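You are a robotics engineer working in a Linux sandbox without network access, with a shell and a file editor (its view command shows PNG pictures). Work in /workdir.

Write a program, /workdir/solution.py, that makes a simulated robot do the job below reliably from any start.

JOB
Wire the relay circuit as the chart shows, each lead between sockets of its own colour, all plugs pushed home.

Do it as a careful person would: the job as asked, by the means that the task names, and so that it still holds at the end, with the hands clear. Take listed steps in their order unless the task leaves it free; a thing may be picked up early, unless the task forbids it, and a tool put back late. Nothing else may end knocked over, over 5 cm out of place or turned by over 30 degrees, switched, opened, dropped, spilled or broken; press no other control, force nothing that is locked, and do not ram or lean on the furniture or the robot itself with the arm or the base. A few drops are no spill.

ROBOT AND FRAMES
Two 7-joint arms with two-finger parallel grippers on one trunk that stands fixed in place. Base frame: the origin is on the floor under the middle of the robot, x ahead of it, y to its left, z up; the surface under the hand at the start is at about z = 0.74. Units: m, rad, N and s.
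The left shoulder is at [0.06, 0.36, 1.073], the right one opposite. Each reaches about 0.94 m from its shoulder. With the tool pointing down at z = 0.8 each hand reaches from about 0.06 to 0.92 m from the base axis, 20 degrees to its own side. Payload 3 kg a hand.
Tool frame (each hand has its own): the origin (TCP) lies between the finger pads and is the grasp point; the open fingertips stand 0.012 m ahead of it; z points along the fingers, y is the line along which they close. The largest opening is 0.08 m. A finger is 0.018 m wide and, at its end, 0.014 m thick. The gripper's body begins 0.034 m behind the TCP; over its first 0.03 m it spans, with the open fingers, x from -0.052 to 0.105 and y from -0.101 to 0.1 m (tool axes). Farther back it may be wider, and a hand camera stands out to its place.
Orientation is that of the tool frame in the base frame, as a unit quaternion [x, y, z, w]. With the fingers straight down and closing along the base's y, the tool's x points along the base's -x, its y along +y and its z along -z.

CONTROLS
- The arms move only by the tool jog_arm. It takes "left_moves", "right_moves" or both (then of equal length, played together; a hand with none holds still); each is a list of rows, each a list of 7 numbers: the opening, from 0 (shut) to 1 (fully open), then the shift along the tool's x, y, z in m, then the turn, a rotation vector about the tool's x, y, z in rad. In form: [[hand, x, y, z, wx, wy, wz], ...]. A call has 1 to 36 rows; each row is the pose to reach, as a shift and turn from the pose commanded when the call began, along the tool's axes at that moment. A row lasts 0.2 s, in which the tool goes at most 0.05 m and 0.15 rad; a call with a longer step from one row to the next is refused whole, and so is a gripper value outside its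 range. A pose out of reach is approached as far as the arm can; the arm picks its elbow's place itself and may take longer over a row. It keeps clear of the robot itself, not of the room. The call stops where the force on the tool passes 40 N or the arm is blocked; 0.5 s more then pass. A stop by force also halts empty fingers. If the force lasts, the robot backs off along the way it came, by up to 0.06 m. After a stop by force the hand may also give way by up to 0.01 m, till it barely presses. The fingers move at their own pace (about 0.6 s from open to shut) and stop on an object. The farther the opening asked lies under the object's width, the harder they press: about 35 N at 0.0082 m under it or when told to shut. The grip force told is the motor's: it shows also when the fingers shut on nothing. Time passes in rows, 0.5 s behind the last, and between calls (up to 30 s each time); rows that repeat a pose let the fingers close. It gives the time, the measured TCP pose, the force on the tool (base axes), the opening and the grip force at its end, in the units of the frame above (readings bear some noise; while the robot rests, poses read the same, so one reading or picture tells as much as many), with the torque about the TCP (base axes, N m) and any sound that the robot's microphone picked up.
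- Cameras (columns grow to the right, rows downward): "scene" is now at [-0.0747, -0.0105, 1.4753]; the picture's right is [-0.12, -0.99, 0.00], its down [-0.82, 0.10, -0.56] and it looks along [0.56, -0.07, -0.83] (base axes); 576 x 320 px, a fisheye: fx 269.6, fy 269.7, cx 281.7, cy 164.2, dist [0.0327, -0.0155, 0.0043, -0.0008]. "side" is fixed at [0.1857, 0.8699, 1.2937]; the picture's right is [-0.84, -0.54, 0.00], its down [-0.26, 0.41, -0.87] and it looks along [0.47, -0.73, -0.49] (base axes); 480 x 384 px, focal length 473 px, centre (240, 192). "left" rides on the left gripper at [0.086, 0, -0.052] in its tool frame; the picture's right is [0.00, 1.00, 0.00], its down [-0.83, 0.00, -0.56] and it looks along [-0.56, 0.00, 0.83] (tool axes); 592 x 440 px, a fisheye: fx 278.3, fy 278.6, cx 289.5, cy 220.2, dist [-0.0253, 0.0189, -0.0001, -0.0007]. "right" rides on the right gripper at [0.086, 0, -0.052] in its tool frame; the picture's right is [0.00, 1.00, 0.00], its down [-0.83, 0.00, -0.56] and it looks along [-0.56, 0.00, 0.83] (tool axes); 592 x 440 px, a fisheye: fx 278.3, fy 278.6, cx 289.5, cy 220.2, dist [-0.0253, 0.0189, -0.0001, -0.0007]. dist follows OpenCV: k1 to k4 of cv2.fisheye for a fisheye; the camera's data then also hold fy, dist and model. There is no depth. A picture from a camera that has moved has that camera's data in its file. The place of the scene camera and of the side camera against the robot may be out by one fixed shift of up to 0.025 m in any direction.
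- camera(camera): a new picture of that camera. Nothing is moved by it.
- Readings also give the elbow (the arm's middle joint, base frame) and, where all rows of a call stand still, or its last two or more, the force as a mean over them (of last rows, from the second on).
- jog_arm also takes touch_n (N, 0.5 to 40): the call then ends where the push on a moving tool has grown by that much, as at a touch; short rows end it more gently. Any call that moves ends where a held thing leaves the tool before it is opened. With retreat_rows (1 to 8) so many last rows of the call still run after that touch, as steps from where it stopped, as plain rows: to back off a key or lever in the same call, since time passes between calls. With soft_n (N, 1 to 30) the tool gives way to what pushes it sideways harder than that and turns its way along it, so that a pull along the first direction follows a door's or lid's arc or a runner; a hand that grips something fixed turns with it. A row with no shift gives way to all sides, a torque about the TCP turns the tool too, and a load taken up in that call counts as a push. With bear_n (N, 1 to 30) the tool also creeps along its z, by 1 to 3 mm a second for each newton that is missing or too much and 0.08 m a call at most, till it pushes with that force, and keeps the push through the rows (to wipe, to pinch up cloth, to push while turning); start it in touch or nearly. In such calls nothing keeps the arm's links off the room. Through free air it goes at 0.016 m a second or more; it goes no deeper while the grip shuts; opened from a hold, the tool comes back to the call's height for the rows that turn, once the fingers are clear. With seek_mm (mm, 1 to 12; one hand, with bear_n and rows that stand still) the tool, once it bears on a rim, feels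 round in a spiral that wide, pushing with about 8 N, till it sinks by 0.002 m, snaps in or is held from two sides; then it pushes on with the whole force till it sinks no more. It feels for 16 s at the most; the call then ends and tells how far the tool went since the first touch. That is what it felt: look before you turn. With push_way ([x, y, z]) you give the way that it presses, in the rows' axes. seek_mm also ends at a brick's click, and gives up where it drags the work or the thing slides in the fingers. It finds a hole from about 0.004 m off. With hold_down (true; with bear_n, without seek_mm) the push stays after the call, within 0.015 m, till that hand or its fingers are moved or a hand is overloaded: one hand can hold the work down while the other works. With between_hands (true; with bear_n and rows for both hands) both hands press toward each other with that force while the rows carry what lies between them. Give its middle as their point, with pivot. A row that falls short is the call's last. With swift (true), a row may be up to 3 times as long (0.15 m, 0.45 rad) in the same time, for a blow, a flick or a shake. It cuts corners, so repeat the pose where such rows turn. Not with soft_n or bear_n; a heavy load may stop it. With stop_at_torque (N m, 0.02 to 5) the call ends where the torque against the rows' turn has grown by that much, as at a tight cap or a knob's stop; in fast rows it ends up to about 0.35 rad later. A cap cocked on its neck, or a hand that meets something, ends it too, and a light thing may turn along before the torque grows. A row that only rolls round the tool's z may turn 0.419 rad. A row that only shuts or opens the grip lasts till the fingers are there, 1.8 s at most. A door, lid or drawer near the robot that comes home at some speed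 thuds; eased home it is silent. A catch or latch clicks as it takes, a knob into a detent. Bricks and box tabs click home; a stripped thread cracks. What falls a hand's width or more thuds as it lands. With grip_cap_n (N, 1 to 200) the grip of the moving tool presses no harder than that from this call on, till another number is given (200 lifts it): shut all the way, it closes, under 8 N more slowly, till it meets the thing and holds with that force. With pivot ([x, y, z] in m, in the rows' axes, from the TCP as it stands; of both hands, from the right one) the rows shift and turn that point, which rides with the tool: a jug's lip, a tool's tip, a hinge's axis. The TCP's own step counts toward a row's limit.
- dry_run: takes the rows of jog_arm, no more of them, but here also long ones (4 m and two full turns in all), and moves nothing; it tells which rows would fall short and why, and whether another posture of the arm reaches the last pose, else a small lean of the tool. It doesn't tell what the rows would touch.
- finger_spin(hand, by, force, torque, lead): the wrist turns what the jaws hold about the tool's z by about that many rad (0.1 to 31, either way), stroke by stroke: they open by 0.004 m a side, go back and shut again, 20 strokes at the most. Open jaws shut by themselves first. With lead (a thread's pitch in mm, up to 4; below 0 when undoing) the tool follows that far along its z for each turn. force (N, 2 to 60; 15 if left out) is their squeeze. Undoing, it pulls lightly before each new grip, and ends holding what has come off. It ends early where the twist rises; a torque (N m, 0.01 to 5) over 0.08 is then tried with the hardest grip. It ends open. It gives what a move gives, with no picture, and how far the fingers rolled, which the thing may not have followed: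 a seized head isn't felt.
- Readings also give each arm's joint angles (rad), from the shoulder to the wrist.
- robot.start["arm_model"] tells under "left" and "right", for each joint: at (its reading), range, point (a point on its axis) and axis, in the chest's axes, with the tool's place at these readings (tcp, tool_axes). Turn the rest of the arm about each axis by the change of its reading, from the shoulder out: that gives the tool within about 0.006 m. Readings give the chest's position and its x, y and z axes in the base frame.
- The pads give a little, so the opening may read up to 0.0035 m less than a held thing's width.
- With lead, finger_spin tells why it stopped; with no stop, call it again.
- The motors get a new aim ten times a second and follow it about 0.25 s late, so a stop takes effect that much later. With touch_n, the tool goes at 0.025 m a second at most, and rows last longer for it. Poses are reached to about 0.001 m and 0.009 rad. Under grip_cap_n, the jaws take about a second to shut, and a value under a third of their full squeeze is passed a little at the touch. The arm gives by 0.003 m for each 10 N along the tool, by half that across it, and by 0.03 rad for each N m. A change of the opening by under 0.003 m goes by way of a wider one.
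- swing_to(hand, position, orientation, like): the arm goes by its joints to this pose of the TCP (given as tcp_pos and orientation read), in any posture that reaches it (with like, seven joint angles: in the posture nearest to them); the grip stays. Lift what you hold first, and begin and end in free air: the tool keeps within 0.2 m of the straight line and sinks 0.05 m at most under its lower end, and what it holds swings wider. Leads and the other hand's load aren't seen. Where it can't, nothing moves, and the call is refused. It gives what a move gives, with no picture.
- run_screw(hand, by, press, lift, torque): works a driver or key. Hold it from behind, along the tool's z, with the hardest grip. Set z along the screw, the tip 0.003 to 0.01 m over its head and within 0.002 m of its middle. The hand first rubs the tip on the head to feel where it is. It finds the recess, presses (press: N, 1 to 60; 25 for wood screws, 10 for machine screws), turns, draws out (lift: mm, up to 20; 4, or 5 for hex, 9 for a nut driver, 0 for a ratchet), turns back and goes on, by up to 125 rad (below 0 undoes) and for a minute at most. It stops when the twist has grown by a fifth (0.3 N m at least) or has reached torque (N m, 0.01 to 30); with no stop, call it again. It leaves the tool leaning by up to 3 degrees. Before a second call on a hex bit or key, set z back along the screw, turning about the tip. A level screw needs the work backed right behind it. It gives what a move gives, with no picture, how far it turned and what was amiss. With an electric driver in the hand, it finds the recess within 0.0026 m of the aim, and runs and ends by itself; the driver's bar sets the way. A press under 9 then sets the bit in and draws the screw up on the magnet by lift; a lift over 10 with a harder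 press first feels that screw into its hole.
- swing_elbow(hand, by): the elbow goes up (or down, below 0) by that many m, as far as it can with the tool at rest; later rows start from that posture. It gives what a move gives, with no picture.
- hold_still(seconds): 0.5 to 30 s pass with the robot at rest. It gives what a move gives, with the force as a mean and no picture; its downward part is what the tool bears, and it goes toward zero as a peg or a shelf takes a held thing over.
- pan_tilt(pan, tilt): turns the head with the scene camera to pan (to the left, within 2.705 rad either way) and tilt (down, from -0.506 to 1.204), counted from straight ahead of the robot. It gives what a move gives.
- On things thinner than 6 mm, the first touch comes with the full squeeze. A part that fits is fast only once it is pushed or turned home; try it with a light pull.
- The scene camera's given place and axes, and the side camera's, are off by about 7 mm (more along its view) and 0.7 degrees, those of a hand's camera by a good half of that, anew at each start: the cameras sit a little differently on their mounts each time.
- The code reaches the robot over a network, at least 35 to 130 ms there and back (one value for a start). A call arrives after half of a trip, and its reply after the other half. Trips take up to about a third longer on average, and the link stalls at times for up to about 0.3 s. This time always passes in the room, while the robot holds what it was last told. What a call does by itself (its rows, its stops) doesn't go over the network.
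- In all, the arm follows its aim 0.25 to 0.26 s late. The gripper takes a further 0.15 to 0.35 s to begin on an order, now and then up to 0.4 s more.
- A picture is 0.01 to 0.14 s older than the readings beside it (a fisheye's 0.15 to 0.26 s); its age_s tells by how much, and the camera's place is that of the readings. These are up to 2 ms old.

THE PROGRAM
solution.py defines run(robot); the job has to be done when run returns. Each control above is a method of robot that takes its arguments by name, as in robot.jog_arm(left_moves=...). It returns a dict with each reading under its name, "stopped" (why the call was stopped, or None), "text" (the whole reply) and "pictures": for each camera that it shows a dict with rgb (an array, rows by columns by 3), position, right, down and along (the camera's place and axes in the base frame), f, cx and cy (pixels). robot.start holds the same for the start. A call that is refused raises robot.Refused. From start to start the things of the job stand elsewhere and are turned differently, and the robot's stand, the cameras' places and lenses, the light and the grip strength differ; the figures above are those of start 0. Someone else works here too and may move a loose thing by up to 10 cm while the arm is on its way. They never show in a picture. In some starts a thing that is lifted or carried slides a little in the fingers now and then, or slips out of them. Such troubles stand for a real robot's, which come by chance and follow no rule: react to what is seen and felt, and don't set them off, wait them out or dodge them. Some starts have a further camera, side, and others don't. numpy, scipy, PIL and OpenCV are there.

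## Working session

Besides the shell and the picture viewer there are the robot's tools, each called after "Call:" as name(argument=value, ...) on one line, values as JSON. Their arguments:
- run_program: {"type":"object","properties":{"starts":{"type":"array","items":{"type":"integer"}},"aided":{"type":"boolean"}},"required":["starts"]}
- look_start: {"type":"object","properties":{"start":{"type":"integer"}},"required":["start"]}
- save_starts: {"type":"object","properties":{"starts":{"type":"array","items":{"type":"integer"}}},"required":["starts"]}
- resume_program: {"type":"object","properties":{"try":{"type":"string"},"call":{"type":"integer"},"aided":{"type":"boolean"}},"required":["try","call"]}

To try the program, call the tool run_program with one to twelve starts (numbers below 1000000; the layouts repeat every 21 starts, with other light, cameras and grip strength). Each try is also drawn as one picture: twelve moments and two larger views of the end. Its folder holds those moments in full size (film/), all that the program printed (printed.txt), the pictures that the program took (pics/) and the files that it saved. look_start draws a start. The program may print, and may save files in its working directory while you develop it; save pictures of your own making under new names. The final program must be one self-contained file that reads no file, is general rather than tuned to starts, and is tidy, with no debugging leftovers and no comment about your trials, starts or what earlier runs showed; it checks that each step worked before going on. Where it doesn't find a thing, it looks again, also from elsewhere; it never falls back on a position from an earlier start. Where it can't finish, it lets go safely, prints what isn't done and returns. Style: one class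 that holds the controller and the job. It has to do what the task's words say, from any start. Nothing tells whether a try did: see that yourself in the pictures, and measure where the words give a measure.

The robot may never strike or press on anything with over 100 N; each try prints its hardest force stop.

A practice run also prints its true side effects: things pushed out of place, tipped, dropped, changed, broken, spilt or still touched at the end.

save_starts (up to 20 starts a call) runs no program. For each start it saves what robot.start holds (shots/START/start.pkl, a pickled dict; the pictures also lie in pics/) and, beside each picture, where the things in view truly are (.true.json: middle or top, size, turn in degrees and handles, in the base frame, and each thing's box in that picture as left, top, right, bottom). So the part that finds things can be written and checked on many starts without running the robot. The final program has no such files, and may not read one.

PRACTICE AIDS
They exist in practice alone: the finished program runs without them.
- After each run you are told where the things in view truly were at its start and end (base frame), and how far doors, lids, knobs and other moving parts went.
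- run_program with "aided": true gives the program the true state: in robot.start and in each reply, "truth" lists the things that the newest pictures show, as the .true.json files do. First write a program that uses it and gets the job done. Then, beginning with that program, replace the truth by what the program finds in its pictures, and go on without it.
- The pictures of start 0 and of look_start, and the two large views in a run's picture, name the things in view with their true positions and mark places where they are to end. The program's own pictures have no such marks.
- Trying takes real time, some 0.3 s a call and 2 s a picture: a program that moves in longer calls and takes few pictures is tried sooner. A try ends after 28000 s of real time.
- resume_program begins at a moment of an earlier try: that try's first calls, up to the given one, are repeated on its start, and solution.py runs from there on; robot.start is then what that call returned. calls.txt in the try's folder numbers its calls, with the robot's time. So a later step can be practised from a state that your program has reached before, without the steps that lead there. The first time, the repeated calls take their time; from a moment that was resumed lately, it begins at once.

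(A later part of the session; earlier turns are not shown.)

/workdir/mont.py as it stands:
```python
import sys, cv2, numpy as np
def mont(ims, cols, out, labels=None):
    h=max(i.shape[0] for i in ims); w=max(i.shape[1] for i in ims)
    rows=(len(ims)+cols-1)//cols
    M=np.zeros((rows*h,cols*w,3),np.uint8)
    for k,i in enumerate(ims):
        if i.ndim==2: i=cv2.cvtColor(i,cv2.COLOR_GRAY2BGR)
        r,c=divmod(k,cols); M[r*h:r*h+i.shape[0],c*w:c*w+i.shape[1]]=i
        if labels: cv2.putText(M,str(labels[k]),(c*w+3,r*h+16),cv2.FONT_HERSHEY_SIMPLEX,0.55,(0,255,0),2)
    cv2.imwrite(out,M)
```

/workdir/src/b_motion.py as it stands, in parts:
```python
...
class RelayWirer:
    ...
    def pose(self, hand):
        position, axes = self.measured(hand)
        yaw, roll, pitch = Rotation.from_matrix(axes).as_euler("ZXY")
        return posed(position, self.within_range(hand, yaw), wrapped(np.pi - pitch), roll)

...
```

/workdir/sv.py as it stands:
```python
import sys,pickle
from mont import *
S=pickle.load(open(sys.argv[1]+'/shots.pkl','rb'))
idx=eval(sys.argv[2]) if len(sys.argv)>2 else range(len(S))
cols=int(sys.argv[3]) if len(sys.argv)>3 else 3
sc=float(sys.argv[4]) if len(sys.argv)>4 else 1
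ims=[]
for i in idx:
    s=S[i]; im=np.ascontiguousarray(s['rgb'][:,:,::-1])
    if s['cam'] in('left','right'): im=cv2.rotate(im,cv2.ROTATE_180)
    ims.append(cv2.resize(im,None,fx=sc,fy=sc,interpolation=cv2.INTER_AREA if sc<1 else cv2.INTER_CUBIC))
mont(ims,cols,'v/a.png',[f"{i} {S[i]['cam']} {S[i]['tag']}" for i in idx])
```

Call:
run_program(starts=[0,13,9], aided=true)

```text
start 0: the program ran to its end; ended at 104 s after 67 calls; force stops 0; side effects: none; picture: runs/009_start0/film.png
truly, at the start (base frame, m): red lead middle [0.697, 0.469, 0.743]; red plug middle [0.586, 0.516, 0.746], turned 81.0 degrees; red plug middle [0.571, 0.481, 0.746], turned 75.0 degrees; yellow lead middle [0.809, 0.432, 0.744]; yellow plug middle [0.693, 0.46, 0.747], turned 89.0 degrees; yellow plug middle [0.68, 0.427, 0.746], turned 85.0 degrees; blue lead middle [0.709, 0.326, 0.743]; blue plug middle [0.588, 0.354, 0.746], turned 86.0 degrees; blue plug middle [0.585, 0.316, 0.746], turned 86.0 degrees; red lead middle [0.609, -0.23, 0.743]; red plug middle [0.506, -0.161, 0.746], turned 65.0 degrees; red plug middle [0.49, -0.196, 0.746], turned 65.0 degrees; yellow lead middle [0.626, -0.326, 0.743]; yellow plug middle [0.52, -0.261, 0.746], turned 67.0 degrees; yellow plug middle [0.505, -0.296, 0.746], turned 67.0 degrees; blue lead middle [0.837, -0.405, 0.743]
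truly, at the end (base frame, m): red lead middle [0.697, 0.469, 0.743]; red plug middle [0.586, 0.516, 0.746], turned 81.0 degrees; red plug middle [0.571, 0.481, 0.746], turned 75.0 degrees; yellow lead middle [0.809, 0.432, 0.744]; yellow plug middle [0.693, 0.46, 0.747], turned 89.0 degrees; yellow plug middle [0.68, 0.427, 0.746], turned 85.0 degrees; blue lead middle [0.709, 0.326, 0.743]; blue plug middle [0.588, 0.354, 0.746], turned 86.0 degrees; blue plug middle [0.585, 0.316, 0.746], turned 86.0 degrees; red lead middle [0.626, 0.058, 0.809]; red plug middle [0.467, 0.013, 0.75], turned 103.0 degrees; red plug middle [0.671, 0.002, 0.812], turned 87.0 degrees; yellow lead middle [0.626, -0.326, 0.743]; yellow plug middle [0.52, -0.261, 0.746], turned 67.0 degrees; yellow plug middle [0.505, -0.296, 0.746], turned 67.0 degrees; blue lead middle [0.837, -0.405, 0.743]
] F[0.19, -0.2, 0.17] op80.1 elb[0.24, 0.36, 1.35]  
   [49] shot 13 left look_from/plug_in
   [50] shot 14 right measure_grip/connect
   [51] withdraw t=88.3 real 5/121 L18 [0.4701, 0.4944, 1.0393] F[0.1, -0.7, -0.1] op80.1 elb[0.08, 0.34, 1.4]  
   [52] plug_in t=90.9 real 4/125 R10 [0.6627, 0.0015, 0.8579] F[0.07, -0.02, -0.13] op11.5 elb[0.21, -0.13, 1.25]  
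   [53] shot 15 right plug_in/run
HOVER [0.0082 0.0016 0.0229] [0.6304 0.0062 0.7762] [-0.0069 -0.001   0.0069] [15]
   [54] plug_in t=92.0 real 2/128 R1 [0.6626, -0.0003, 0.8426] F[-0.7, 0.1, -0.2] op11.5 elb[0.22, -0.13, 1.24]  
   [55] settle t=92.8 real 1/130 R1 [0.6625, 0.0007, 0.8414] F[-0.6, 0.1, 0.1] op11.5 elb[0.22, -0.13, 1.24]  
   [56] plug_in t=96.2 real 5/135 R3 [0.6646, 0.0018, 0.8229] F[0.28, 0.64, 5.53] op11.5 elb[0.22, -0.12, 1.23] stopped in row 3 (right hand): it sank and bears again, or is held from two sides; the commanded pose is now t snap the right tool went since the first touch:[0.0008, 0.0004, -0.0143]
DEPTH -0.0007330135650354119 5.53 [0.0016 0.0013]
   [57] plug_in t=97.4 real 2/136 R3 [0.6646, 0.0018, 0.8229] F[-0.05, -0.05, 0.14] op11.5 elb[0.22, -0.12, 1.23]  
   [58] grip t=98.5 real 1/137 R1 [0.6655, 0.0015, 0.823] F[-0.54, -0.11, 0.29] op20.9 elb[0.22, -0.12, 1.23]  
   [59] plug_in t=100.1 real 1/138 R5 [0.6318, 0.0015, 0.8615] F[-0.19, -0.05, 0.23] op20.9 elb[0.19, -0.13, 1.26]  
   [60] shot 16 right plug_in/run
   [61] plug_in t=101.5 real 1/140 R4 [0.6024, 0.0041, 0.9819] F[0.7, 0.0, -0.3] op20.9 elb[0.13, -0.19, 1.34]  
   [62] withdraw t=104.4 real 2/142 R10 [0.5153, -0.2153, 1.0143] F[-0.2, -0.4, 0.0] op20.9 elb[0.11, -0.43, 1.39] stopped in row 8 (right hand): the arm was blocked (forearm on something outside); the commanded pose is now t  the right forearm leant on something, up to 65 N: stops so far:1
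Traceback (most recent call last):
  File "solution.py", line 961, in run
    w.connect(a,b); print('CONNECTED',a,b)
    ~~~~~~~~~^^^^^
  File "solution.py", line 918, in connect
    self.withdraw(OTHER[hand])
    ~~~~~~~~~~~~~^^^^^^^^^^^^^
  File "solution.py", line 496, in withdraw
    self.go(hand, *self.transit(hand, home))
    ~~~~~~~^^^^^^^^^^^^^^^^^^^^^^^^^^^^^^^^^
  File "solution.py", line 453, in go
    raise Setback(f"the {hand} hand didn't get through: {stopped}")
<run_path>.Setback: the right hand didn't get through: stopped in row 8 (right hand): the arm was blocked (forearm on something outside); the commanded pose is now the measured one

start 13: the program ran to its end; ended at 139 s after 83 calls; force stops 1, the hardest at 40 N; side effects: none; picture: runs/009_start13/film.png
truly, at the start (base frame, m): red lead middle [0.565, 0.331, 0.743]; red plug middle [0.451, 0.281, 0.746], turned 123.0 degrees; red plug middle [0.472, 0.249, 0.746], turned 123.0 degrees; yellow lead middle [0.746, 0.365, 0.743]; yellow plug middle [0.629, 0.324, 0.746], turned 118.0 degrees; yellow plug middle [0.647, 0.29, 0.746], turned 118.0 degrees; blue lead middle [0.767, 0.213, 0.743]; blue plug middle [0.644, 0.226, 0.746], turned 93.0 degrees; blue plug middle [0.646, 0.188, 0.746], turned 93.0 degrees; red lead middle [0.803, -0.31, 0.743]; red plug middle [0.683, -0.28, 0.746], turned 85.0 degrees; red plug middle [0.679, -0.317, 0.746], turned 85.0 degrees; yellow lead middle [0.691, -0.375, 0.743]; yellow plug middle [0.585, -0.311, 0.746], turned 68.0 degrees; yellow plug middle [0.571, -0.346, 0.746], turned 68.0 degrees; blue lead middle [0.582, -0.423, 0.743]
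truly, at the end (base frame, m): red lead middle [0.565, 0.331, 0.743]; red plug middle [0.451, 0.281, 0.746], turned 123.0 degrees; red plug middle [0.472, 0.249, 0.746], turned 123.0 degrees; yellow lead middle [0.746, 0.365, 0.743]; yellow plug middle [0.629, 0.324, 0.746], turned 118.0 degrees; yellow plug middle [0.647, 0.29, 0.746], turned 118.0 degrees; blue lead middle [0.767, 0.213, 0.743]; blue plug middle [0.644, 0.226, 0.746], turned 93.0 degrees; blue plug middle [0.646, 0.188, 0.746], turned 93.0 degrees; red lead middle [0.588, -0.04, 0.799]; red plug middle [0.419, -0.099, 0.747], turned 111.0 degrees; red plug middle [0.671, -0.098, 0.812], turned 97.0 degrees; yellow lead middle [0.691, -0.375, 0.743]; yellow plug middle [0.585, -0.311, 0.746], turned 68.0 degrees; yellow plug middle [0.571, -0.346, 0.746], turned 68.0 degrees; blue lead middle [0.582, -0.423, 0.743]
w t=112.9 real 4/153 R0 [0.4677, -0.4502, 1.0399] F[-0.8, -0.1, 0.3] op21.2 elb[0.06, -0.37, 1.4]  
   [62] look_from t=116.5 real 4/157 L15 [0.4253, -0.0987, 0.9811] F[-0.12, -0.79, -0.32] op79.9 elb[0.22, 0.26, 1.34]  
   [63] shot 17 left look_from/connect
   [64] withdraw t=121.0 real 4/164 L13 [0.4661, 0.3897, 1.0378] F[-0.1, -0.4, -0.3] op79.9 elb[0.06, 0.35, 1.4]  
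   [65] look_closely t=125.0 real 4/169 R16 [0.4794, -0.0843, 0.8211] F[0.03, 0.05, -0.66] op49.6 elb[0.23, -0.28, 1.35]  
   [66] shot 18 right look_closely/pick_any
   [67] pick t=126.5 real 1/174 R2 [0.4809, -0.0835, 0.7825] F[0.9, -0.7, 0.3] op26.0 elb[0.25, -0.27, 1.32]  
   [68] pick t=129.5 real 2/176 R13 [0.4803, -0.0833, 0.7525] F[-0.2, 0.5, 0.2] op26.0 elb[0.27, -0.26, 1.3] stopped in row 13 (right hand): the force on the tool passed its limit at 40 N (the readings are from after th  stops so far:1, the hardest at 40 N
   [69] pick t=130.3 real 2/178 R1 [0.4805, -0.0832, 0.7525] F[0.9, 0.1, 0.8] op26.0 elb[0.27, -0.26, 1.3]   stops so far:1, the hardest at 40 N
   [70] grip t=131.5 real 2/179 R1 [0.4805, -0.0832, 0.7525] F[-0.08, 0.02, 0.28] op11.9 elb[0.27, -0.26, 1.3]   stops so far:1, the hardest at 40 N
   [71] pick t=132.9 real 4/183 R4 [0.4808, -0.0833, 0.8123] F[-0.3, -1.0, 0.1] op11.7 elb[0.23, -0.28, 1.34]   stops so far:1, the hardest at 40 N
   [72] set_down t=134.0 real 3/186 R3 [0.4211, -0.0982, 0.7643] F[-1.0, -0.5, -0.8] op11.7 elb[0.23, -0.26, 1.33]   stops so far:1, the hardest at 40 N
   [73] set_down t=136.2 real 6/192 R10 [0.4216, -0.0981, 0.7528] F[0.1, 0.2, 0.4] op11.7 elb[0.24, -0.26, 1.32] stopped in row 8 (right hand): the force on the tool changed by as much as was asked; the commanded pose now l  stops so far:1, the hardest at 40 N
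   [74] set_down t=137.0 real 1/194 R1 [0.4216, -0.0981, 0.7528] F[1.8, 0.2, 0.7] op11.7 elb[0.24, -0.26, 1.32]   stops so far:1, the hardest at 40 N
   [75] grip t=138.1 real 3/197 R1 [0.4216, -0.0981, 0.7529] F[-0.16, 0.25, 0.31] op21.0 elb[0.24, -0.25, 1.32]   stops so far:1, the hardest at 40 N
   [76] set_down t=139.1 real 2/199 R2 [0.4213, -0.0989, 0.8027] F[0.3, 0.2, -0.7] op21.0 elb[0.21, -0.28, 1.35]   stops so far:1, the hardest at 40 N
Traceback (most recent call last):
  File "solution.py", line 961, in run
    w.connect(a,b); print('CONNECTED',a,b)
    ~~~~~~~~~^^^^^
  File "solution.py", line 925, in connect
    raise Setback("the free plug had to be turned")
<run_path>.Setback: the free plug had to be turned

start 9: the program ran to its end; ended at 177 s after 111 calls; force stops 1, the hardest at 40 N; side effects: none; picture: runs/009_start9/film.png
truly, at the start (base frame, m): red lead middle [0.767, 0.438, 0.743]; red plug middle [0.655, 0.385, 0.746], turned 124.0 degrees; red plug middle [0.676, 0.354, 0.746], turned 124.0 degrees; yellow lead middle [0.615, 0.247, 0.743]; yellow plug middle [0.493, 0.223, 0.746], turned 110.0 degrees; yellow plug middle [0.506, 0.187, 0.746], turned 110.0 degrees; blue lead middle [0.608, 0.038, 0.806]; blue plug middle [0.518, 0.081, 0.746], turned 91.0 degrees; blue plug middle [0.519, 0.043, 0.746], turned 91.0 degrees; red lead middle [0.634, -0.31, 0.743]; red plug middle [0.521, -0.257, 0.746], turned 78.0 degrees; red plug middle [0.513, -0.294, 0.746], turned 78.0 degrees; yellow lead middle [0.806, -0.405, 0.743]; yellow plug middle [0.68, -0.401, 0.746], turned 111.0 degrees; yellow plug middle [0.693, -0.436, 0.746], turned 111.0 degrees; blue lead middle [0.677, -0.544, 0.743]
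truly, at the end (base frame, m): red lead middle [0.767, 0.438, 0.743]; red plug middle [0.655, 0.385, 0.746], turned 124.0 degrees; red plug middle [0.676, 0.354, 0.746], turned 124.0 degrees; yellow lead middle [0.615, 0.247, 0.743]; yellow plug middle [0.493, 0.223, 0.746], turned 110.0 degrees; yellow plug middle [0.506, 0.187, 0.746], turned 110.0 degrees; blue lead middle [0.46, 0.362, 0.76]; blue plug middle [0.354, 0.418, 0.749], turned 144.0 degrees; blue plug middle [0.352, 0.329, 0.747], turned -70.0 degrees; red lead middle [0.602, -0.18, 0.805]; red plug middle [0.671, -0.148, 0.812], turned 78.0 degrees; red plug middle [0.423, -0.148, 0.747], turned -111.0 degrees; yellow lead middle [0.806, -0.405, 0.743]; yellow plug middle [0.68, -0.401, 0.746], turned 111.0 degrees; yellow plug middle [0.693, -0.436, 0.746], turned 111.0 degrees; blue lead middle [0.677, -0.544, 0.743]
t hand would fall short: row 4, 5, 6 (row 4: the arm is stretched; short by 0.016 m and 0.087 rad; no clear posture reaches the last pose from here
   [87] withdraw t=157.9 real 3/243 L13 [0.4708, 0.3406, 1.043] F[0.1, -0.7, -0.3] op20.9 elb[0.06, 0.38, 1.4]  
   [88] look_closely t=161.5 real 3/247 R14 [0.4515, -0.219, 0.8206] F[0.63, 0.38, -0.33] op50.0 elb[0.19, -0.33, 1.37]  
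   [89] shot 23 right look_closely/pick_any
   [90] pick t=163.4 real 1/251 R2 [0.4565, -0.2169, 0.7834] F[-0.5, -0.4, -0.1] op25.9 elb[0.23, -0.32, 1.35]  
   [91] settle t=164.2 real 2/252 R1 [0.4539, -0.2167, 0.782] F[-0.9, -0.3, 0.5] op25.9 elb[0.23, -0.32, 1.35]  
   [92] pick t=167.2 real 2/255 R13 [0.4538, -0.2168, 0.7525] F[0.1, 0.2, 0.3] op25.9 elb[0.26, -0.31, 1.33] stopped in row 12 (right hand): the force on the tool passed its limit at 40 N (the readings are from after th  stops so far:1, the hardest at 40 N
   [93] pick t=167.9 real 1/256 R1 [0.4537, -0.2168, 0.7525] F[-0.4, -0.4, 0.2] op25.9 elb[0.26, -0.31, 1.33]   stops so far:1, the hardest at 40 N
   [94] grip t=169.1 real 2/257 R1 [0.4537, -0.2168, 0.7526] F[-0.09, 0.03, 0.14] op11.7 elb[0.26, -0.31, 1.33]   stops so far:1, the hardest at 40 N
   [95] pick t=170.2 real 3/260 R3 [0.4524, -0.2168, 0.8117] F[0.2, 0.1, 0.1] op11.7 elb[0.2, -0.33, 1.37]   stops so far:1, the hardest at 40 N
   [96] set_down t=171.6 real 4/264 R4 [0.4221, -0.1462, 0.7648] F[0.9, -0.1, -1.0] op11.7 elb[0.23, -0.28, 1.34]   stops so far:1, the hardest at 40 N
   [97] set_down t=173.9 real 5/269 R11 [0.4203, -0.1453, 0.7522] F[0.0, 0.7, 0.5] op11.7 elb[0.25, -0.28, 1.33] stopped in row 9 (right hand): the force on the tool changed by as much as was asked; the commanded pose now l  stops so far:1, the hardest at 40 N
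   [98] set_down t=174.6 real 2/271 R1 [0.4204, -0.1453, 0.7522] F[-0.7, 0.6, 0.2] op11.7 elb[0.25, -0.28, 1.33]   stops so far:1, the hardest at 40 N
   [99] grip t=176.1 real 2/273 R1 [0.4204, -0.1453, 0.7522] F[-0.07, 0.03, 0.0] op21.0 elb[0.25, -0.28, 1.33]   stops so far:1, the hardest at 40 N
   [100] set_down t=177.0 real 2/275 R2 [0.4196, -0.1467, 0.8024] F[0.5, -0.5, -0.4] op21.0 elb[0.2, -0.3, 1.36]   stops so far:1, the hardest at 40 N
Traceback (most recent call last):
  File "solution.py", line 961, in run
    w.connect(a,b); print('CONNECTED',a,b)
    ~~~~~~~~~^^^^^
  File "solution.py", line 925, in connect
    raise Setback("the free plug had to be turned")
<run_path>.Setback: the free plug had to be turned
```

```bash
cd /workdir && cut -c1-230 runs/009_start0/printed.txt | head -75 | sed 's/stopped in row/SR/; s/the commanded pose.*//'
```

```text
   [1] withdraw t=2.2 real 2/2 R7 [0.4683, -0.3454, 1.0391] F[0.4, 0.4, -0.3] op80.1 elb[0.05, -0.37, 1.4]  
   [2] look_from t=4.8 real 2/4 L10 [0.5763, 0.0635, 0.9275] F[0.08, -0.16, -0.17] op80.1 elb[0.22, 0.29, 1.35]  
   [3] shot 0 left look_from/run
   [4] look_from t=7.5 real 2/9 L10 [0.5969, 0.1127, 0.9464] F[-0.23, -0.09, -0.01] op80.1 elb[0.23, 0.33, 1.35]  
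   [5] shot 1 left look_from/run
   [6] look_from t=11.0 real 3/15 L13 [0.615, 0.169, 0.9394] F[0.12, -0.18, -0.01] op80.1 elb[0.23, 0.36, 1.36]  
   [7] shot 2 left look_from/run
   [8] withdraw t=14.1 real 2/20 L11 [0.4662, 0.4888, 1.0419] F[0.2, -0.3, 0.3] op80.1 elb[0.08, 0.34, 1.4]  
   [9] look_from t=17.6 real 3/23 R15 [0.5811, 0.0787, 0.9263] F[0.08, 0.11, -0.43] op80.1 elb[0.24, -0.21, 1.3]  
   [10] shot 3 right look_from/run
   [11] look_from t=20.5 real 2/27 R10 [0.5923, 0.0315, 0.95] F[-0.16, -0.05, -0.36] op80.1 elb[0.25, -0.26, 1.32]  
   [12] shot 4 right look_from/run
   [13] look_from t=24.0 real 3/32 R13 [0.6142, -0.0266, 0.9389] F[0.4, 0.06, -0.4] op80.1 elb[0.26, -0.3, 1.32]  
   [14] shot 5 right look_from/run
[0.6465 0.0703 0.7397] -0.0062183602413555215 {'left': array([-0.0014,  0.0003,  0.0023,  0.0038, -0.0087,  0.0103]), 'right': array([ 0.0018, -0.0007,  0.0008, -0.0092, -0.0009,  0.0065])}
   [15] look_from t=27.7 real 3/39 L13 [0.4259, 0.3138, 1.032] F[-0.27, 0.11, 0.08] op80.1 elb[0.06, 0.31, 1.4] R13 [0.4225, -0.1671, 1.032] F[-0.6, -0.11, 0.01] op80.1 elb[0.08, -0.33, 1.4]  
   [16] shot 6 left look_from/fetch
   [17] shot 7 right look_from/fetch
   [18] look_from t=29.8 real 2/46 L7 [0.578, 0.4302, 1.0202] F[0.62, 0.39, 0.0] op80.1 elb[0.17, 0.39, 1.38] R7 [0.5692, -0.2916, 1.0255] F[0.49, -0.33, -0.26] op80.1 elb[0.16, -0.35, 1.39]  
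   [19] shot 8 left look_from/fetch
   [20] shot 9 right look_from/fetch
   [21] withdraw t=32.3 real 2/53 L4 [0.4639, 0.4897, 1.039] F[-0.3, 0.2, -1.0] op80.1 elb[0.08, 0.34, 1.4]  
   [22] look_closely t=35.3 real 3/56 R10 [0.4922, -0.1976, 0.8192] F[0.23, 0.17, -0.58] op49.8 elb[0.22, -0.33, 1.36]  
   [23] shot 10 right look_closely/pick_any
   [24] pick t=36.8 real 1/59 R2 [0.4962, -0.1964, 0.7826] F[-0.5, -0.4, -1.0] op26.2 elb[0.25, -0.32, 1.33]  
   [25] pick t=39.8 real 1/61 R13 [0.4958, -0.1976, 0.7525] F[-0.2, 0.2, 0.4] op26.2 elb[0.27, -0.31, 1.32] SR 12 (right hand): the force on the tool changed by as much as was asked; 
   [26] pick t=40.5 real 1/62 R1 [0.4958, -0.1977, 0.7525] F[0.0, 0.1, 0.1] op26.2 elb[0.27, -0.31, 1.32]  
   [27] grip t=41.5 real 1/62 R1 [0.4956, -0.1968, 0.7533] F[-0.36, -0.1, 0.86] op11.6 elb[0.27, -0.31, 1.32]  
   [28] pick t=42.7 real 1/64 R3 [0.4961, -0.1949, 0.8125] F[0.1, 0.6, -0.2] op11.6 elb[0.23, -0.32, 1.35]  
   [29] lay_out t=45.4 real 3/67 R11 [0.4945, -0.1987, 1.2126] F[0.2, 0.2, 0.1] op11.6 elb[0.04, -0.34, 1.39]  
   [30] lay_out t=48.8 real 5/72 R14 [0.2924, -0.0161, 1.1961] F[0.22, 0.21, -0.13] op11.6 elb[-0.05, -0.35, 1.38]  
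   [31] lay_out t=50.3 real 2/74 R5 [0.2914, -0.0166, 1.1452] F[-0.16, -0.03, -0.69] op11.6 elb[-0.05, -0.35, 1.38]  
   [32] set_down t=54.3 real 5/79 R17 [0.397, 0.1549, 0.7635] F[0.3, -0.1, 0.3] op11.6 elb[0.27, -0.18, 1.25]  
   [33] set_down t=56.4 real 3/82 R10 [0.3958, 0.1539, 0.7533] F[0.7, 0.4, 0.2] op11.6 elb[0.27, -0.18, 1.25] SR 8 (right hand): the force on the tool changed by as much as was asked; 
   [34] set_down t=57.2 real 1/83 R1 [0.3958, 0.1539, 0.7533] F[-0.1, -0.8, -0.8] op11.6 elb[0.27, -0.18, 1.25]  
   [35] grip t=58.4 real 1/84 R1 [0.396, 0.1537, 0.7534] F[-0.2, -0.21, 0.17] op20.8 elb[0.27, -0.18, 1.25]  
   [36] set_down t=59.3 real 1/85 R2 [0.3954, 0.1541, 0.8036] F[0.3, -0.7, -0.2] op20.8 elb[0.26, -0.2, 1.28]  
   [37] look_from t=61.9 real 1/87 R10 [0.4231, 0.0634, 0.9815] F[0.15, -0.71, 0.49] op20.8 elb[0.21, -0.28, 1.35]  
   [38] shot 11 right look_from/connect
   [39] look_closely t=65.3 real 2/91 R12 [0.3962, 0.1472, 0.8219] F[0.18, 0.07, -0.36] op49.5 elb[0.31, -0.25, 1.25]  
   [40] shot 12 right look_closely/connect
   [41] pick t=67.0 real 1/94 R2 [0.3915, 0.1512, 0.7843] F[0.1, -1.0, -0.4] op26.0 elb[0.32, -0.24, 1.23]  
   [42] settle t=67.8 real 1/95 R1 [0.3946, 0.1509, 0.7856] F[-0.1, 0.9, 0.2] op26.0 elb[0.32, -0.24, 1.23]  
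   [43] pick t=71.1 real 2/97 R13 [0.3964, 0.1521, 0.755] F[0.7, 0.6, 0.0] op26.0 elb[0.33, -0.23, 1.2] SR 13 (right hand): the force on the tool changed by as much as was asked; 
   [44] pick t=71.9 real 0/98 R1 [0.3963, 0.1522, 0.755] F[0.34, -0.03, -0.07] op26.0 elb[0.33, -0.23, 1.2]  
   [45] grip t=73.0 real 1/98 R1 [0.3963, 0.1522, 0.755] F[0.0, 0.1, 0.03] op11.6 elb[0.33, -0.23, 1.2]  
   [46] pick t=74.2 real 2/101 R3 [0.3949, 0.152, 0.8152] F[0.2, 0.0, -0.5] op11.6 elb[0.31, -0.25, 1.25]  
   [47] measure_grip t=78.9 real 6/107 R15 [0.538, 0.0039, 0.9195] F[-0.2, 0.9, -0.3] op11.5 elb[0.08, -0.12, 1.3]  
   [48] look_from t=83.5 real 4/112 L20 [0.6178, 0.1753, 1.0094] F[0.19, -0.2, 0.17] op80.1 elb[0.24, 0.36, 1.35]  
   [49] shot 13 left look_from/plug_in
   [50] shot 14 right measure_grip/connect
   [51] withdraw t=88.3 real 5/121 L18 [0.4701, 0.4944, 1.0393] F[0.1, -0.7, -0.1] op80.1 elb[0.08, 0.34, 1.4]  
   [52] plug_in t=90.9 real 4/125 R10 [0.6627, 0.0015, 0.8579] F[0.07, -0.02, -0.13] op11.5 elb[0.21, -0.13, 1.25]  
   [53] shot 15 right plug_in/run
HOVER [0.0082 0.0016 0.0229] [0.6304 0.0062 0.7762] [-0.0069 -0.001   0.0069] [15]
   [54] plug_in t=92.0 real 2/128 R1 [0.6626, -0.0003, 0.8426] F[-0.7, 0.1, -0.2] op11.5 elb[0.22, -0.13, 1.24]  
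   [55] settle t=92.8 real 1/130 R1 [0.6625, 0.0007, 0.8414] F[-0.6, 0.1, 0.1] op11.5 elb[0.22, -0.13, 1.24]  
   [56] plug_in t=96.2 real 5/135 R3 [0.6646, 0.0018, 0.8229] F[0.28, 0.64, 5.53] op11.5 elb[0.22, -0.12, 1.23] SR 3 (right hand): it sank and bears again, or is held from two sides; 
DEPTH -0.0007330135650354119 5.53 [0.0016 0.0013]
   [57] plug_in t=97.4 real 2/136 R3 [0.6646, 0.0018, 0.8229] F[-0.05, -0.05, 0.14] op11.5 elb[0.22, -0.12, 1.23]  
   [58] grip t=98.5 real 1/137 R1 [0.6655, 0.0015, 0.823] F[-0.54, -0.11, 0.29] op20.9 elb[0.22, -0.12, 1.23]  
   [59] plug_in t=100.1 real 1/138 R5 [0.6318, 0.0015, 0.8615] F[-0.19, -0.05, 0.23] op20.9 elb[0.19, -0.13, 1.26]  
   [60] shot 16 right plug_in/run
   [61] plug_in t=101.5 real 1/140 R4 [0.6024, 0.0041, 0.9819] F[0.7, 0.0, -0.3] op20.9 elb[0.13, -0.19, 1.34]  
   [62] withdraw t=104.4 real 2/142 R10 [0.5153, -0.2153, 1.0143] F[-0.2, -0.4, 0.0] op20.9 elb[0.11, -0.43, 1.39] SR 8 (right hand): the arm was blocked (forearm on something outside); 
Traceback (most recent call last):
  File "solution.py", line 961, in run
    w.connect(a,b); print('CONNECTED',a,b)
    ~~~~~~~~~^^^^^
  File "solution.py", line 918, in connect
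    self.withdraw(OTHER[hand])
    ~~~~~~~~~~~~~^^^^^^^^^^^^^
  File "solution.py", line 496, in withdraw
    self.go(hand, *self.transit(hand, home))
    ~~~~~~~^^^^^^^^^^^^^^^^^^^^^^^^^^^^^^^^^
```

View /workdir/runs/009_start0/film.png

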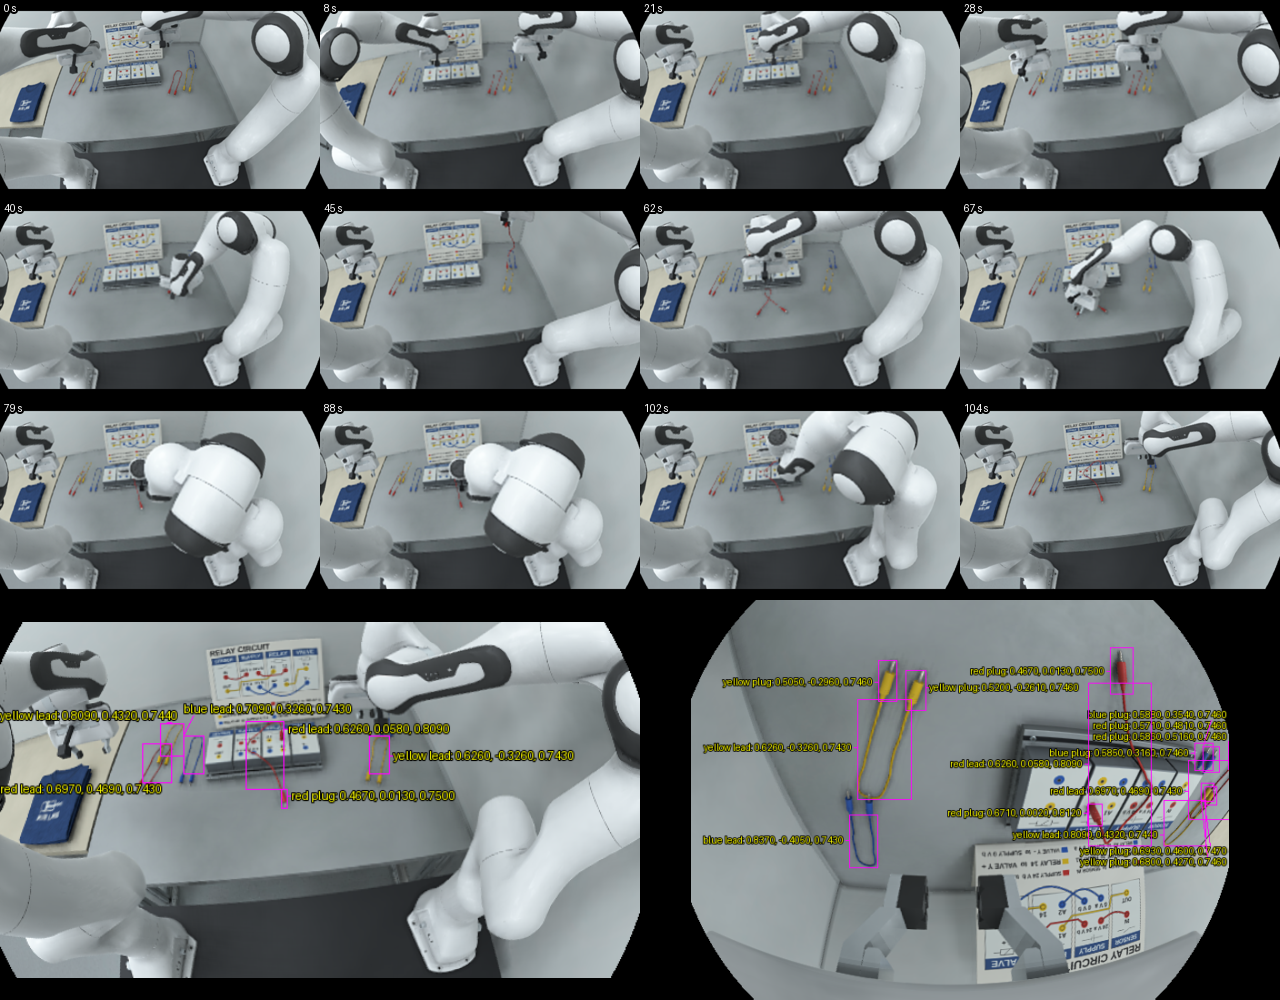

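```bash
cd /workdir && python3 sv.py runs/009_start0 "range(11,17)" 3 1
```

```text
(no output)
```

View /workdir/v/a.png

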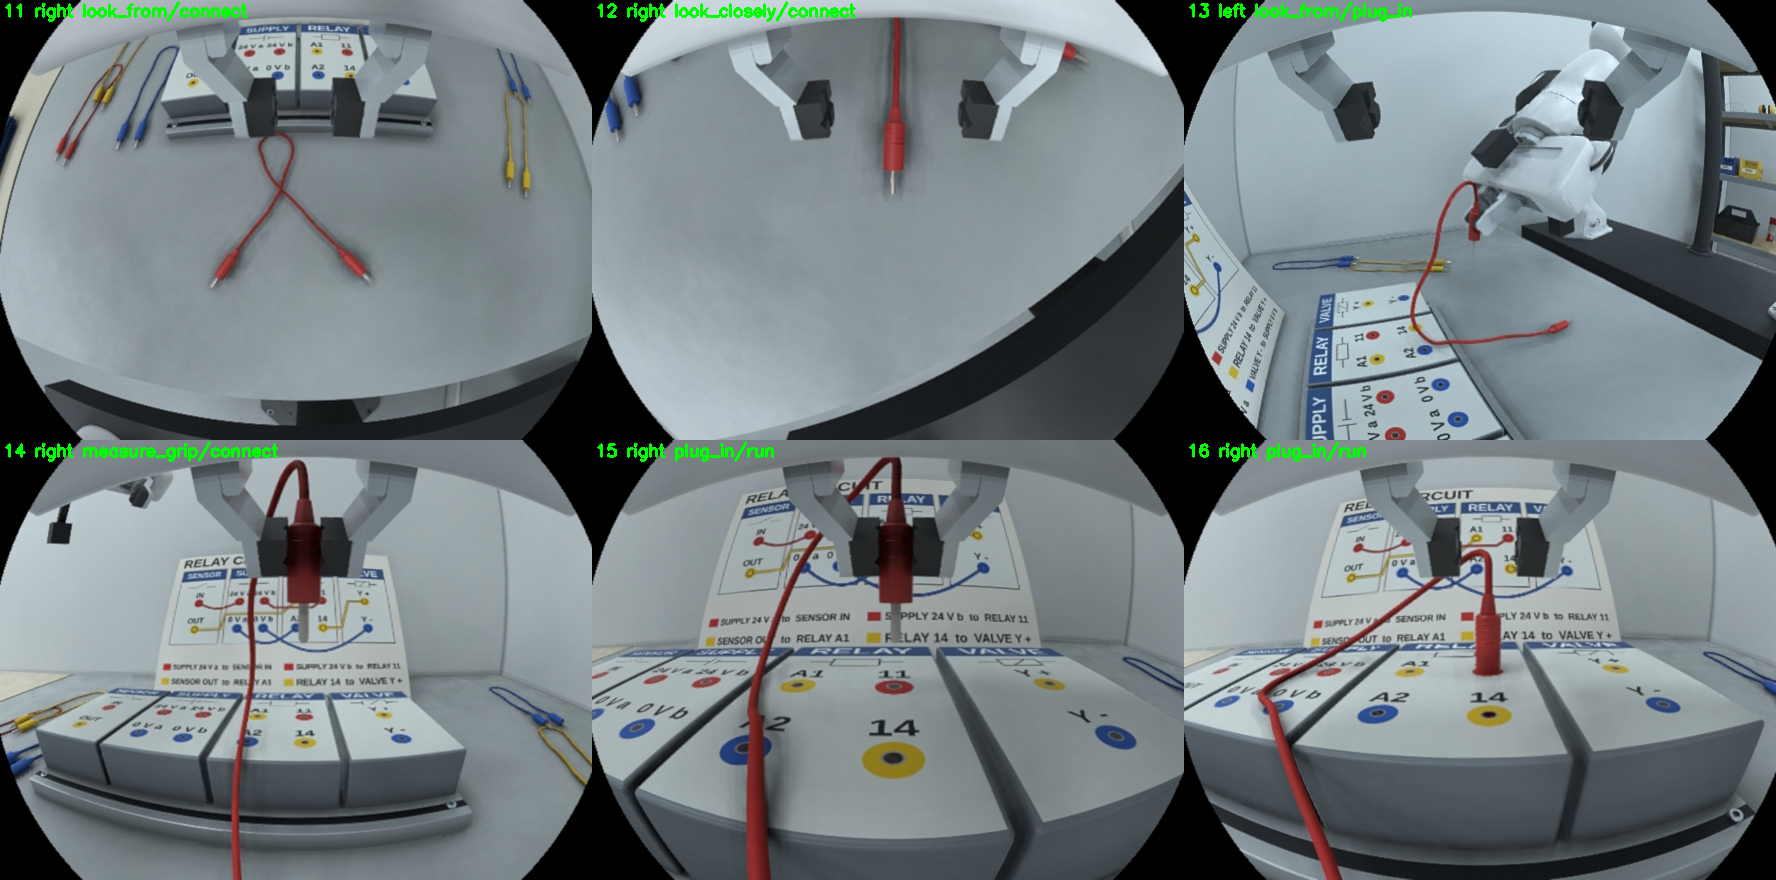

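```bash
cd /workdir && cat > lg.sh <<'E'
# lg.sh dir [grep pattern]
sed 's/stopped in row/SR/; s/; the commanded pose[^ ]* .* t / /; s/the commanded pose.*//; s/the force on the tool changed by as much as was asked/touch/; s/(the readings are.*//; s/ stops so far.*//; s/ real [0-9]*\/[0-9]*//; s/ (\(left\|right\) hand)//' $1/printed.txt | cut -c1-${3:-200} | grep -E "${2:-.}"
E
sh lg.sh runs/009_start13 | sed -n 22,75p; python3 - <<'E'
import pickle
for s in(0,13):
  for sh in pickle.load(open(f'/workdir/runs/009_start{s}/shots.pkl','rb'))[3:]: print(s,sh['n'],sh['rep']['right_tcp_pos'],sh['rep']['right_joint angles'],sh['rep']['right_elbow'])
E
```

```text
   [21] withdraw t=34.3 L4 [0.4626, 0.3877, 1.0397] F[0.4, 1.0, -0.4] op79.9 elb[0.05, 0.34, 1.4]  
   [22] look_closely t=37.4 R10 [0.6815, -0.3301, 0.8252] F[0.58, -0.02, -0.96] op50.0 elb[0.3, -0.4, 1.29]  
   [23] shot 10 right look_closely/pick_any
   [24] pick t=39.0 R3 [0.6828, -0.3243, 0.7858] F[-0.7, -0.1, 1.0] op26.2 elb[0.32, -0.41, 1.27]  
   [25] pick t=41.9 R12 [0.6832, -0.3192, 0.7564] F[-0.4, 0.4, -0.3] op26.2 elb[0.33, -0.4, 1.25] SR 12: touch; 
   [26] pick t=42.7 R1 [0.6832, -0.3193, 0.7564] F[0.3, 0.0, 0.4] op26.2 elb[0.33, -0.4, 1.25]  
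   [27] grip t=44.0 R1 [0.6832, -0.3193, 0.7563] F[-0.04, -0.07, 0.2] op11.2 elb[0.33, -0.4, 1.25]  
   [28] pick t=45.4 R4 [0.6836, -0.3283, 0.8154] F[-0.1, 0.0, -0.7] op11.2 elb[0.31, -0.4, 1.28]  
   [29] lay_out t=48.2 R11 [0.5987, -0.3284, 1.2105] F[0.6, -0.3, -0.4] op11.2 elb[0.11, -0.35, 1.39]  
   [30] lay_out t=52.1 R17 [0.2926, -0.1186, 1.1997] F[-0.01, 0.2, -0.49] op11.2 elb[-0.13, -0.32, 1.33]  
   [31] lay_out t=53.7 R5 [0.2908, -0.1189, 1.1447] F[0.03, 0.17, -0.51] op11.2 elb[-0.15, -0.32, 1.32]  
   [32] set_down t=57.7 R17 [0.3964, 0.0505, 0.7675] F[0.1, -0.1, -0.2] op11.2 elb[0.29, -0.26, 1.28]  
   [33] set_down t=59.8 R10 [0.3949, 0.0507, 0.7562] F[0.3, -0.2, -0.5] op11.2 elb[0.3, -0.26, 1.27] SR 8: touch; 
   [34] set_down t=60.6 R1 [0.3952, 0.0497, 0.7561] F[-0.65, 0.11, 0.35] op11.2 elb[0.3, -0.26, 1.27]  
   [35] grip t=61.8 R1 [0.3952, 0.0498, 0.7561] F[-0.02, 0.06, -0.09] op21.5 elb[0.3, -0.26, 1.28]  
   [36] set_down t=62.7 R2 [0.3954, 0.0503, 0.8058] F[-0.2, 0.1, -0.1] op21.5 elb[0.28, -0.28, 1.3]  
   [37] look_from t=65.3 R10 [0.4246, -0.0386, 0.9812] F[-0.03, -0.12, 0.05] op21.5 elb[0.17, -0.34, 1.38]  
   [38] shot 11 right look_from/connect
   [39] look_closely t=69.1 R13 [0.3941, 0.0458, 0.8248] F[0.42, -0.08, -0.38] op50.2 elb[0.32, -0.34, 1.27]  
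   [40] shot 12 right look_closely/connect
   [41] pick t=71.0 R2 [0.3941, 0.0451, 0.7849] F[-0.4, -0.5, 0.1] op26.7 elb[0.34, -0.34, 1.25]  
   [42] pick t=74.2 R13 [0.3954, 0.0458, 0.7551] F[0.4, 1.1, 0.1] op26.7 elb[0.35, -0.33, 1.23] SR 13: touch; 
   [43] pick t=74.9 R1 [0.3953, 0.0458, 0.7551] F[0.09, -0.07, 0.21] op26.7 elb[0.35, -0.33, 1.23]  
   [44] grip t=76.1 R1 [0.3952, 0.0455, 0.7552] F[-0.33, 0.27, -0.03] op11.8 elb[0.35, -0.33, 1.23]  
   [45] pick t=77.2 R3 [0.3934, 0.0462, 0.8145] F[-0.6, -0.3, 0.0] op11.8 elb[0.32, -0.35, 1.27]  
   [46] measure_grip t=82.8 R15 [0.5364, -0.0979, 0.9211] F[-0.1, 0.0, -0.4] op11.8 elb[0.08, -0.14, 1.32]  
   [47] look_from t=87.4 L20 [0.6168, 0.0763, 1.0111] F[0.24, -0.44, 0.35] op79.9 elb[0.25, 0.32, 1.34]  
   [48] shot 13 left look_from/plug_in
   [49] shot 14 right measure_grip/connect
   [50] withdraw t=92.1 L18 [0.4651, 0.3892, 1.0413] F[-0.3, -0.2, -0.1] op79.9 elb[0.05, 0.35, 1.4]  
   [51] plug_in t=94.7 R10 [0.6661, -0.0976, 0.8622] F[0.16, 0.37, -0.52] op11.8 elb[0.22, -0.16, 1.27]  
   [52] shot 15 right plug_in/run
HOVER [0.0102 0.0005 0.0235] [0.6344 0.004  0.773 ] [ 0.0038 -0.0011  0.0047] [9]
   [53] plug_in t=96.0 R1 [0.6645, -0.0987, 0.8442] F[-0.3, -0.8, -0.2] op11.8 elb[0.23, -0.16, 1.26]  
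   [54] plug_in t=100.5 R3 [0.6645, -0.098, 0.8234] F[-0.43, 1.03, 5.31] op11.8 elb[0.24, -0.15, 1.25] SR 3: it sank and bears again, or is held from two sides snap the right tool went since the first
DEPTH -0.0022659581242504556 5.31 [-0.0001  0.0004]
   [55] plug_in t=101.6 R3 [0.6645, -0.0979, 0.8234] F[-0.03, 0.08, 0.04] op11.8 elb[0.24, -0.15, 1.25]  
   [56] grip t=102.8 R1 [0.6645, -0.098, 0.8234] F[-0.04, 0.12, -0.03] op21.2 elb[0.24, -0.15, 1.25]  
   [57] plug_in t=104.4 R5 [0.6327, -0.0987, 0.8631] F[-0.14, -0.32, 0.04] op21.2 elb[0.2, -0.15, 1.28]  
   [58] shot 16 right plug_in/run
   [59] plug_in t=105.8 R4 [0.6005, -0.0977, 0.9812] F[-0.4, -0.3, -0.1] op21.2 elb[0.12, -0.2, 1.35]  
   [60] withdraw t=108.5 R10 [0.4681, -0.4511, 1.0409] F[-0.9, -1.1, 0.9] op21.2 elb[0.08, -0.29, 1.39]  
   [61] withdraw t=112.9 R0 [0.4677, -0.4502, 1.0399] F[-0.8, -0.1, 0.3] op21.2 elb[0.06, -0.37, 1.4]  
   [62] look_from t=116.5 L15 [0.4253, -0.0987, 0.9811] F[-0.12, -0.79, -0.32] op79.9 elb[0.22, 0.26, 1.34]  
   [63] shot 17 left look_from/connect
   [64] withdraw t=121.0 L13 [0.4661, 0.3897, 1.0378] F[-0.1, -0.4, -0.3] op79.9 elb[0.06, 0.35, 1.4]  
   [65] look_closely t=125.0 R16 [0.4794, -0.0843, 0.8211] F[0.03, 0.05, -0.66] op49.6 elb[0.23, -0.28, 1.35]  
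   [66] shot 18 right look_closely/pick_any
   [67] pick t=126.5 R2 [0.4809, -0.0835, 0.7825] F[0.9, -0.7, 0.3] op26.0 elb[0.25, -0.27, 1.32]  
   [68] pick t=129.5 R13 [0.4803, -0.0833, 0.7525] F[-0.2, 0.5, 0.2] op26.0 elb[0.27, -0.26, 1.3] SR 13: the force on the tool passed its limit at 40 N 
   [69] pick t=130.3 R1 [0.4805, -0.0832, 0.7525] F[0.9, 0.1, 0.8] op26.0 elb[0.27, -0.26, 1.3]  
   [70] grip t=131.5 R1 [0.4805, -0.0832, 0.7525] F[-0.08, 0.02, 0.28] op11.9 elb[0.27, -0.26, 1.3]  
   [71] pick t=132.9 R4 [0.4808, -0.0833, 0.8123] F[-0.3, -1.0, 0.1] op11.7 elb[0.23, -0.28, 1.34]  
   [72] set_down t=134.0 R3 [0.4211, -0.0982, 0.7643] F[-1.0, -0.5, -0.8] op11.7 elb[0.23, -0.26, 1.33]  
0 10 [0.5811, 0.0787, 0.9263] [0.637, 0.541, 0.133, 1.705, -0.435, 0.892, 1.637] [0.2404, -0.2129, 1.3025]
0 12 [0.5923, 0.0315, 0.95] [0.351, 0.485, 0.321, 1.742, -0.175, 0.944, 0.735] [0.2519, -0.2613, 1.3165]
0 14 [0.6142, -0.0266, 0.9389] [0.098, 0.449, 0.471, 1.888, -0.218, 0.777, -0.374] [0.2607, -0.302, 1.3234]
0 16 [0.4225, -0.1671, 1.032] [0.031, -0.152, 0.37, 2.293, 0.213, 1.375, 0.309] [0.0836, -0.3295, 1.397]
0 17 [0.4225, -0.1671, 1.032] [0.031, -0.152, 0.37, 2.293, 0.213, 1.375, 0.309] [0.0836, -0.3295, 1.397]
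0 19 [0.5692, -0.2916, 1.0255] [-0.101, 0.056, 0.23, 2.089, 0.01, 1.19, 0.134] [0.1588, -0.3516, 1.3854]
0 20 [0.5692, -0.2916, 1.0255] [-0.101, 0.056, 0.23, 2.089, 0.01, 1.19, 0.134] [0.1588, -0.3516, 1.3854]
0 23 [0.4922, -0.1976, 0.8192] [0.045, 0.274, 0.279, 2.519, -0.202, 0.363, 0.944] [0.2204, -0.3291, 1.3557]
0 38 [0.4231, 0.0634, 0.9815] [0.145, 0.323, 0.696, 1.95, 0.045, 1.168, 0.82] [0.2113, -0.2849, 1.3525]
0 40 [0.3962, 0.1472, 0.8219] [0.236, 0.785, 0.637, 1.876, 0.45, 0.836, 1.007] [0.3137, -0.2498, 1.2486]
0 49 [0.5386, 0.0033, 0.9187] [1.838, 0.691, -1.187, 2.36, -0.431, -0.065, 1.375] [0.075, -0.1241, 1.2994]
0 50 [0.5386, 0.0033, 0.9187] [1.838, 0.691, -1.187, 2.36, -0.431, -0.065, 1.375] [0.075, -0.1241, 1.2994]
0 53 [0.6627, 0.0015, 0.8579] [1.162, 0.775, -0.677, 1.957, -0.36, 0.003, 1.126] [0.212, -0.132, 1.2529]
0 60 [0.6318, 0.0015, 0.8615] [1.283, 0.747, -0.756, 2.061, -0.335, -0.035, 1.159] [0.1881, -0.1287, 1.2629]
13 10 [0.5683, -0.019, 0.9271] [0.358, 0.354, 0.291, 2.021, -0.534, 0.761, 1.632] [0.2229, -0.2729, 1.3396]
13 12 [0.5937, -0.0698, 0.9462] [0.091, 0.353, 0.431, 1.97, -0.183, 0.86, 0.616] [0.236, -0.3074, 1.3444]
13 14 [0.6118, -0.126, 0.9423] [-0.145, 0.321, 0.552, 2.079, -0.166, 0.712, -0.545] [0.2288, -0.3429, 1.3519]
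13 16 [0.4229, -0.2702, 1.0313] [-0.269, -0.262, 0.449, 2.389, 0.173, 1.396, 0.075] [0.0622, -0.3207, 1.3976]
13 17 [0.4229, -0.2702, 1.0313] [-0.269, -0.262, 0.449, 2.389, 0.173, 1.396, 0.075] [0.0622, -0.3207, 1.3976]
13 19 [0.5735, -0.3892, 1.0212] [-0.38, 0.068, 0.333, 2.086, -0.038, 1.19, -0.03] [0.1631, -0.3736, 1.383]
13 20 [0.5735, -0.3892, 1.0212] [-0.38, 0.068, 0.333, 2.086, -0.038, 1.19, -0.03] [0.1631, -0.3736, 1.383]
13 23 [0.6815, -0.3301, 0.8252] [-0.288, 0.6, 0.321, 1.95, -0.038, 0.607, 0.108] [0.2977, -0.404, 1.2908]
13 38 [0.4246, -0.0386, 0.9812] [-0.492, 0.187, 1.175, 2.189, 0.044, 1.141, 0.668] [0.1715, -0.3353, 1.3811]
13 40 [0.3941, 0.0458, 0.8248] [-0.188, 0.737, 0.88, 2.182, 0.307, 0.721, 1.018] [0.3206, -0.3445, 1.2728]
13 48 [0.5367, -0.0989, 0.9209] [1.815, 0.604, -1.203, 2.602, 0.012, -0.286, 0.84] [0.0849, -0.1417, 1.3158]
13 49 [0.5367, -0.0989, 0.9209] [1.815, 0.604, -1.203, 2.602, 0.012, -0.286, 0.84] [0.0849, -0.1417, 1.3158]
13 52 [0.6661, -0.0976, 0.8622] [1.077, 0.693, -0.674, 2.159, -0.106, -0.176, 0.754] [0.2233, -0.1639, 1.2741]
13 58 [0.6327, -0.0987, 0.8631] [1.194, 0.668, -0.742, 2.272, -0.051, -0.234, 0.749] [0.1998, -0.1533, 1.2828]
13 63 [0.4679, -0.4506, 1.0398] [-0.037, -0.243, -0.159, 2.384, -0.079, 1.197, -0.159] [0.0645, -0.3737, 1.3983]
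13 66 [0.4794, -0.0843, 0.8211] [0.346, 0.342, 0.215, 2.382, -0.178, 0.433, 0.55] [0.2264, -0.2814, 1.3451]
```

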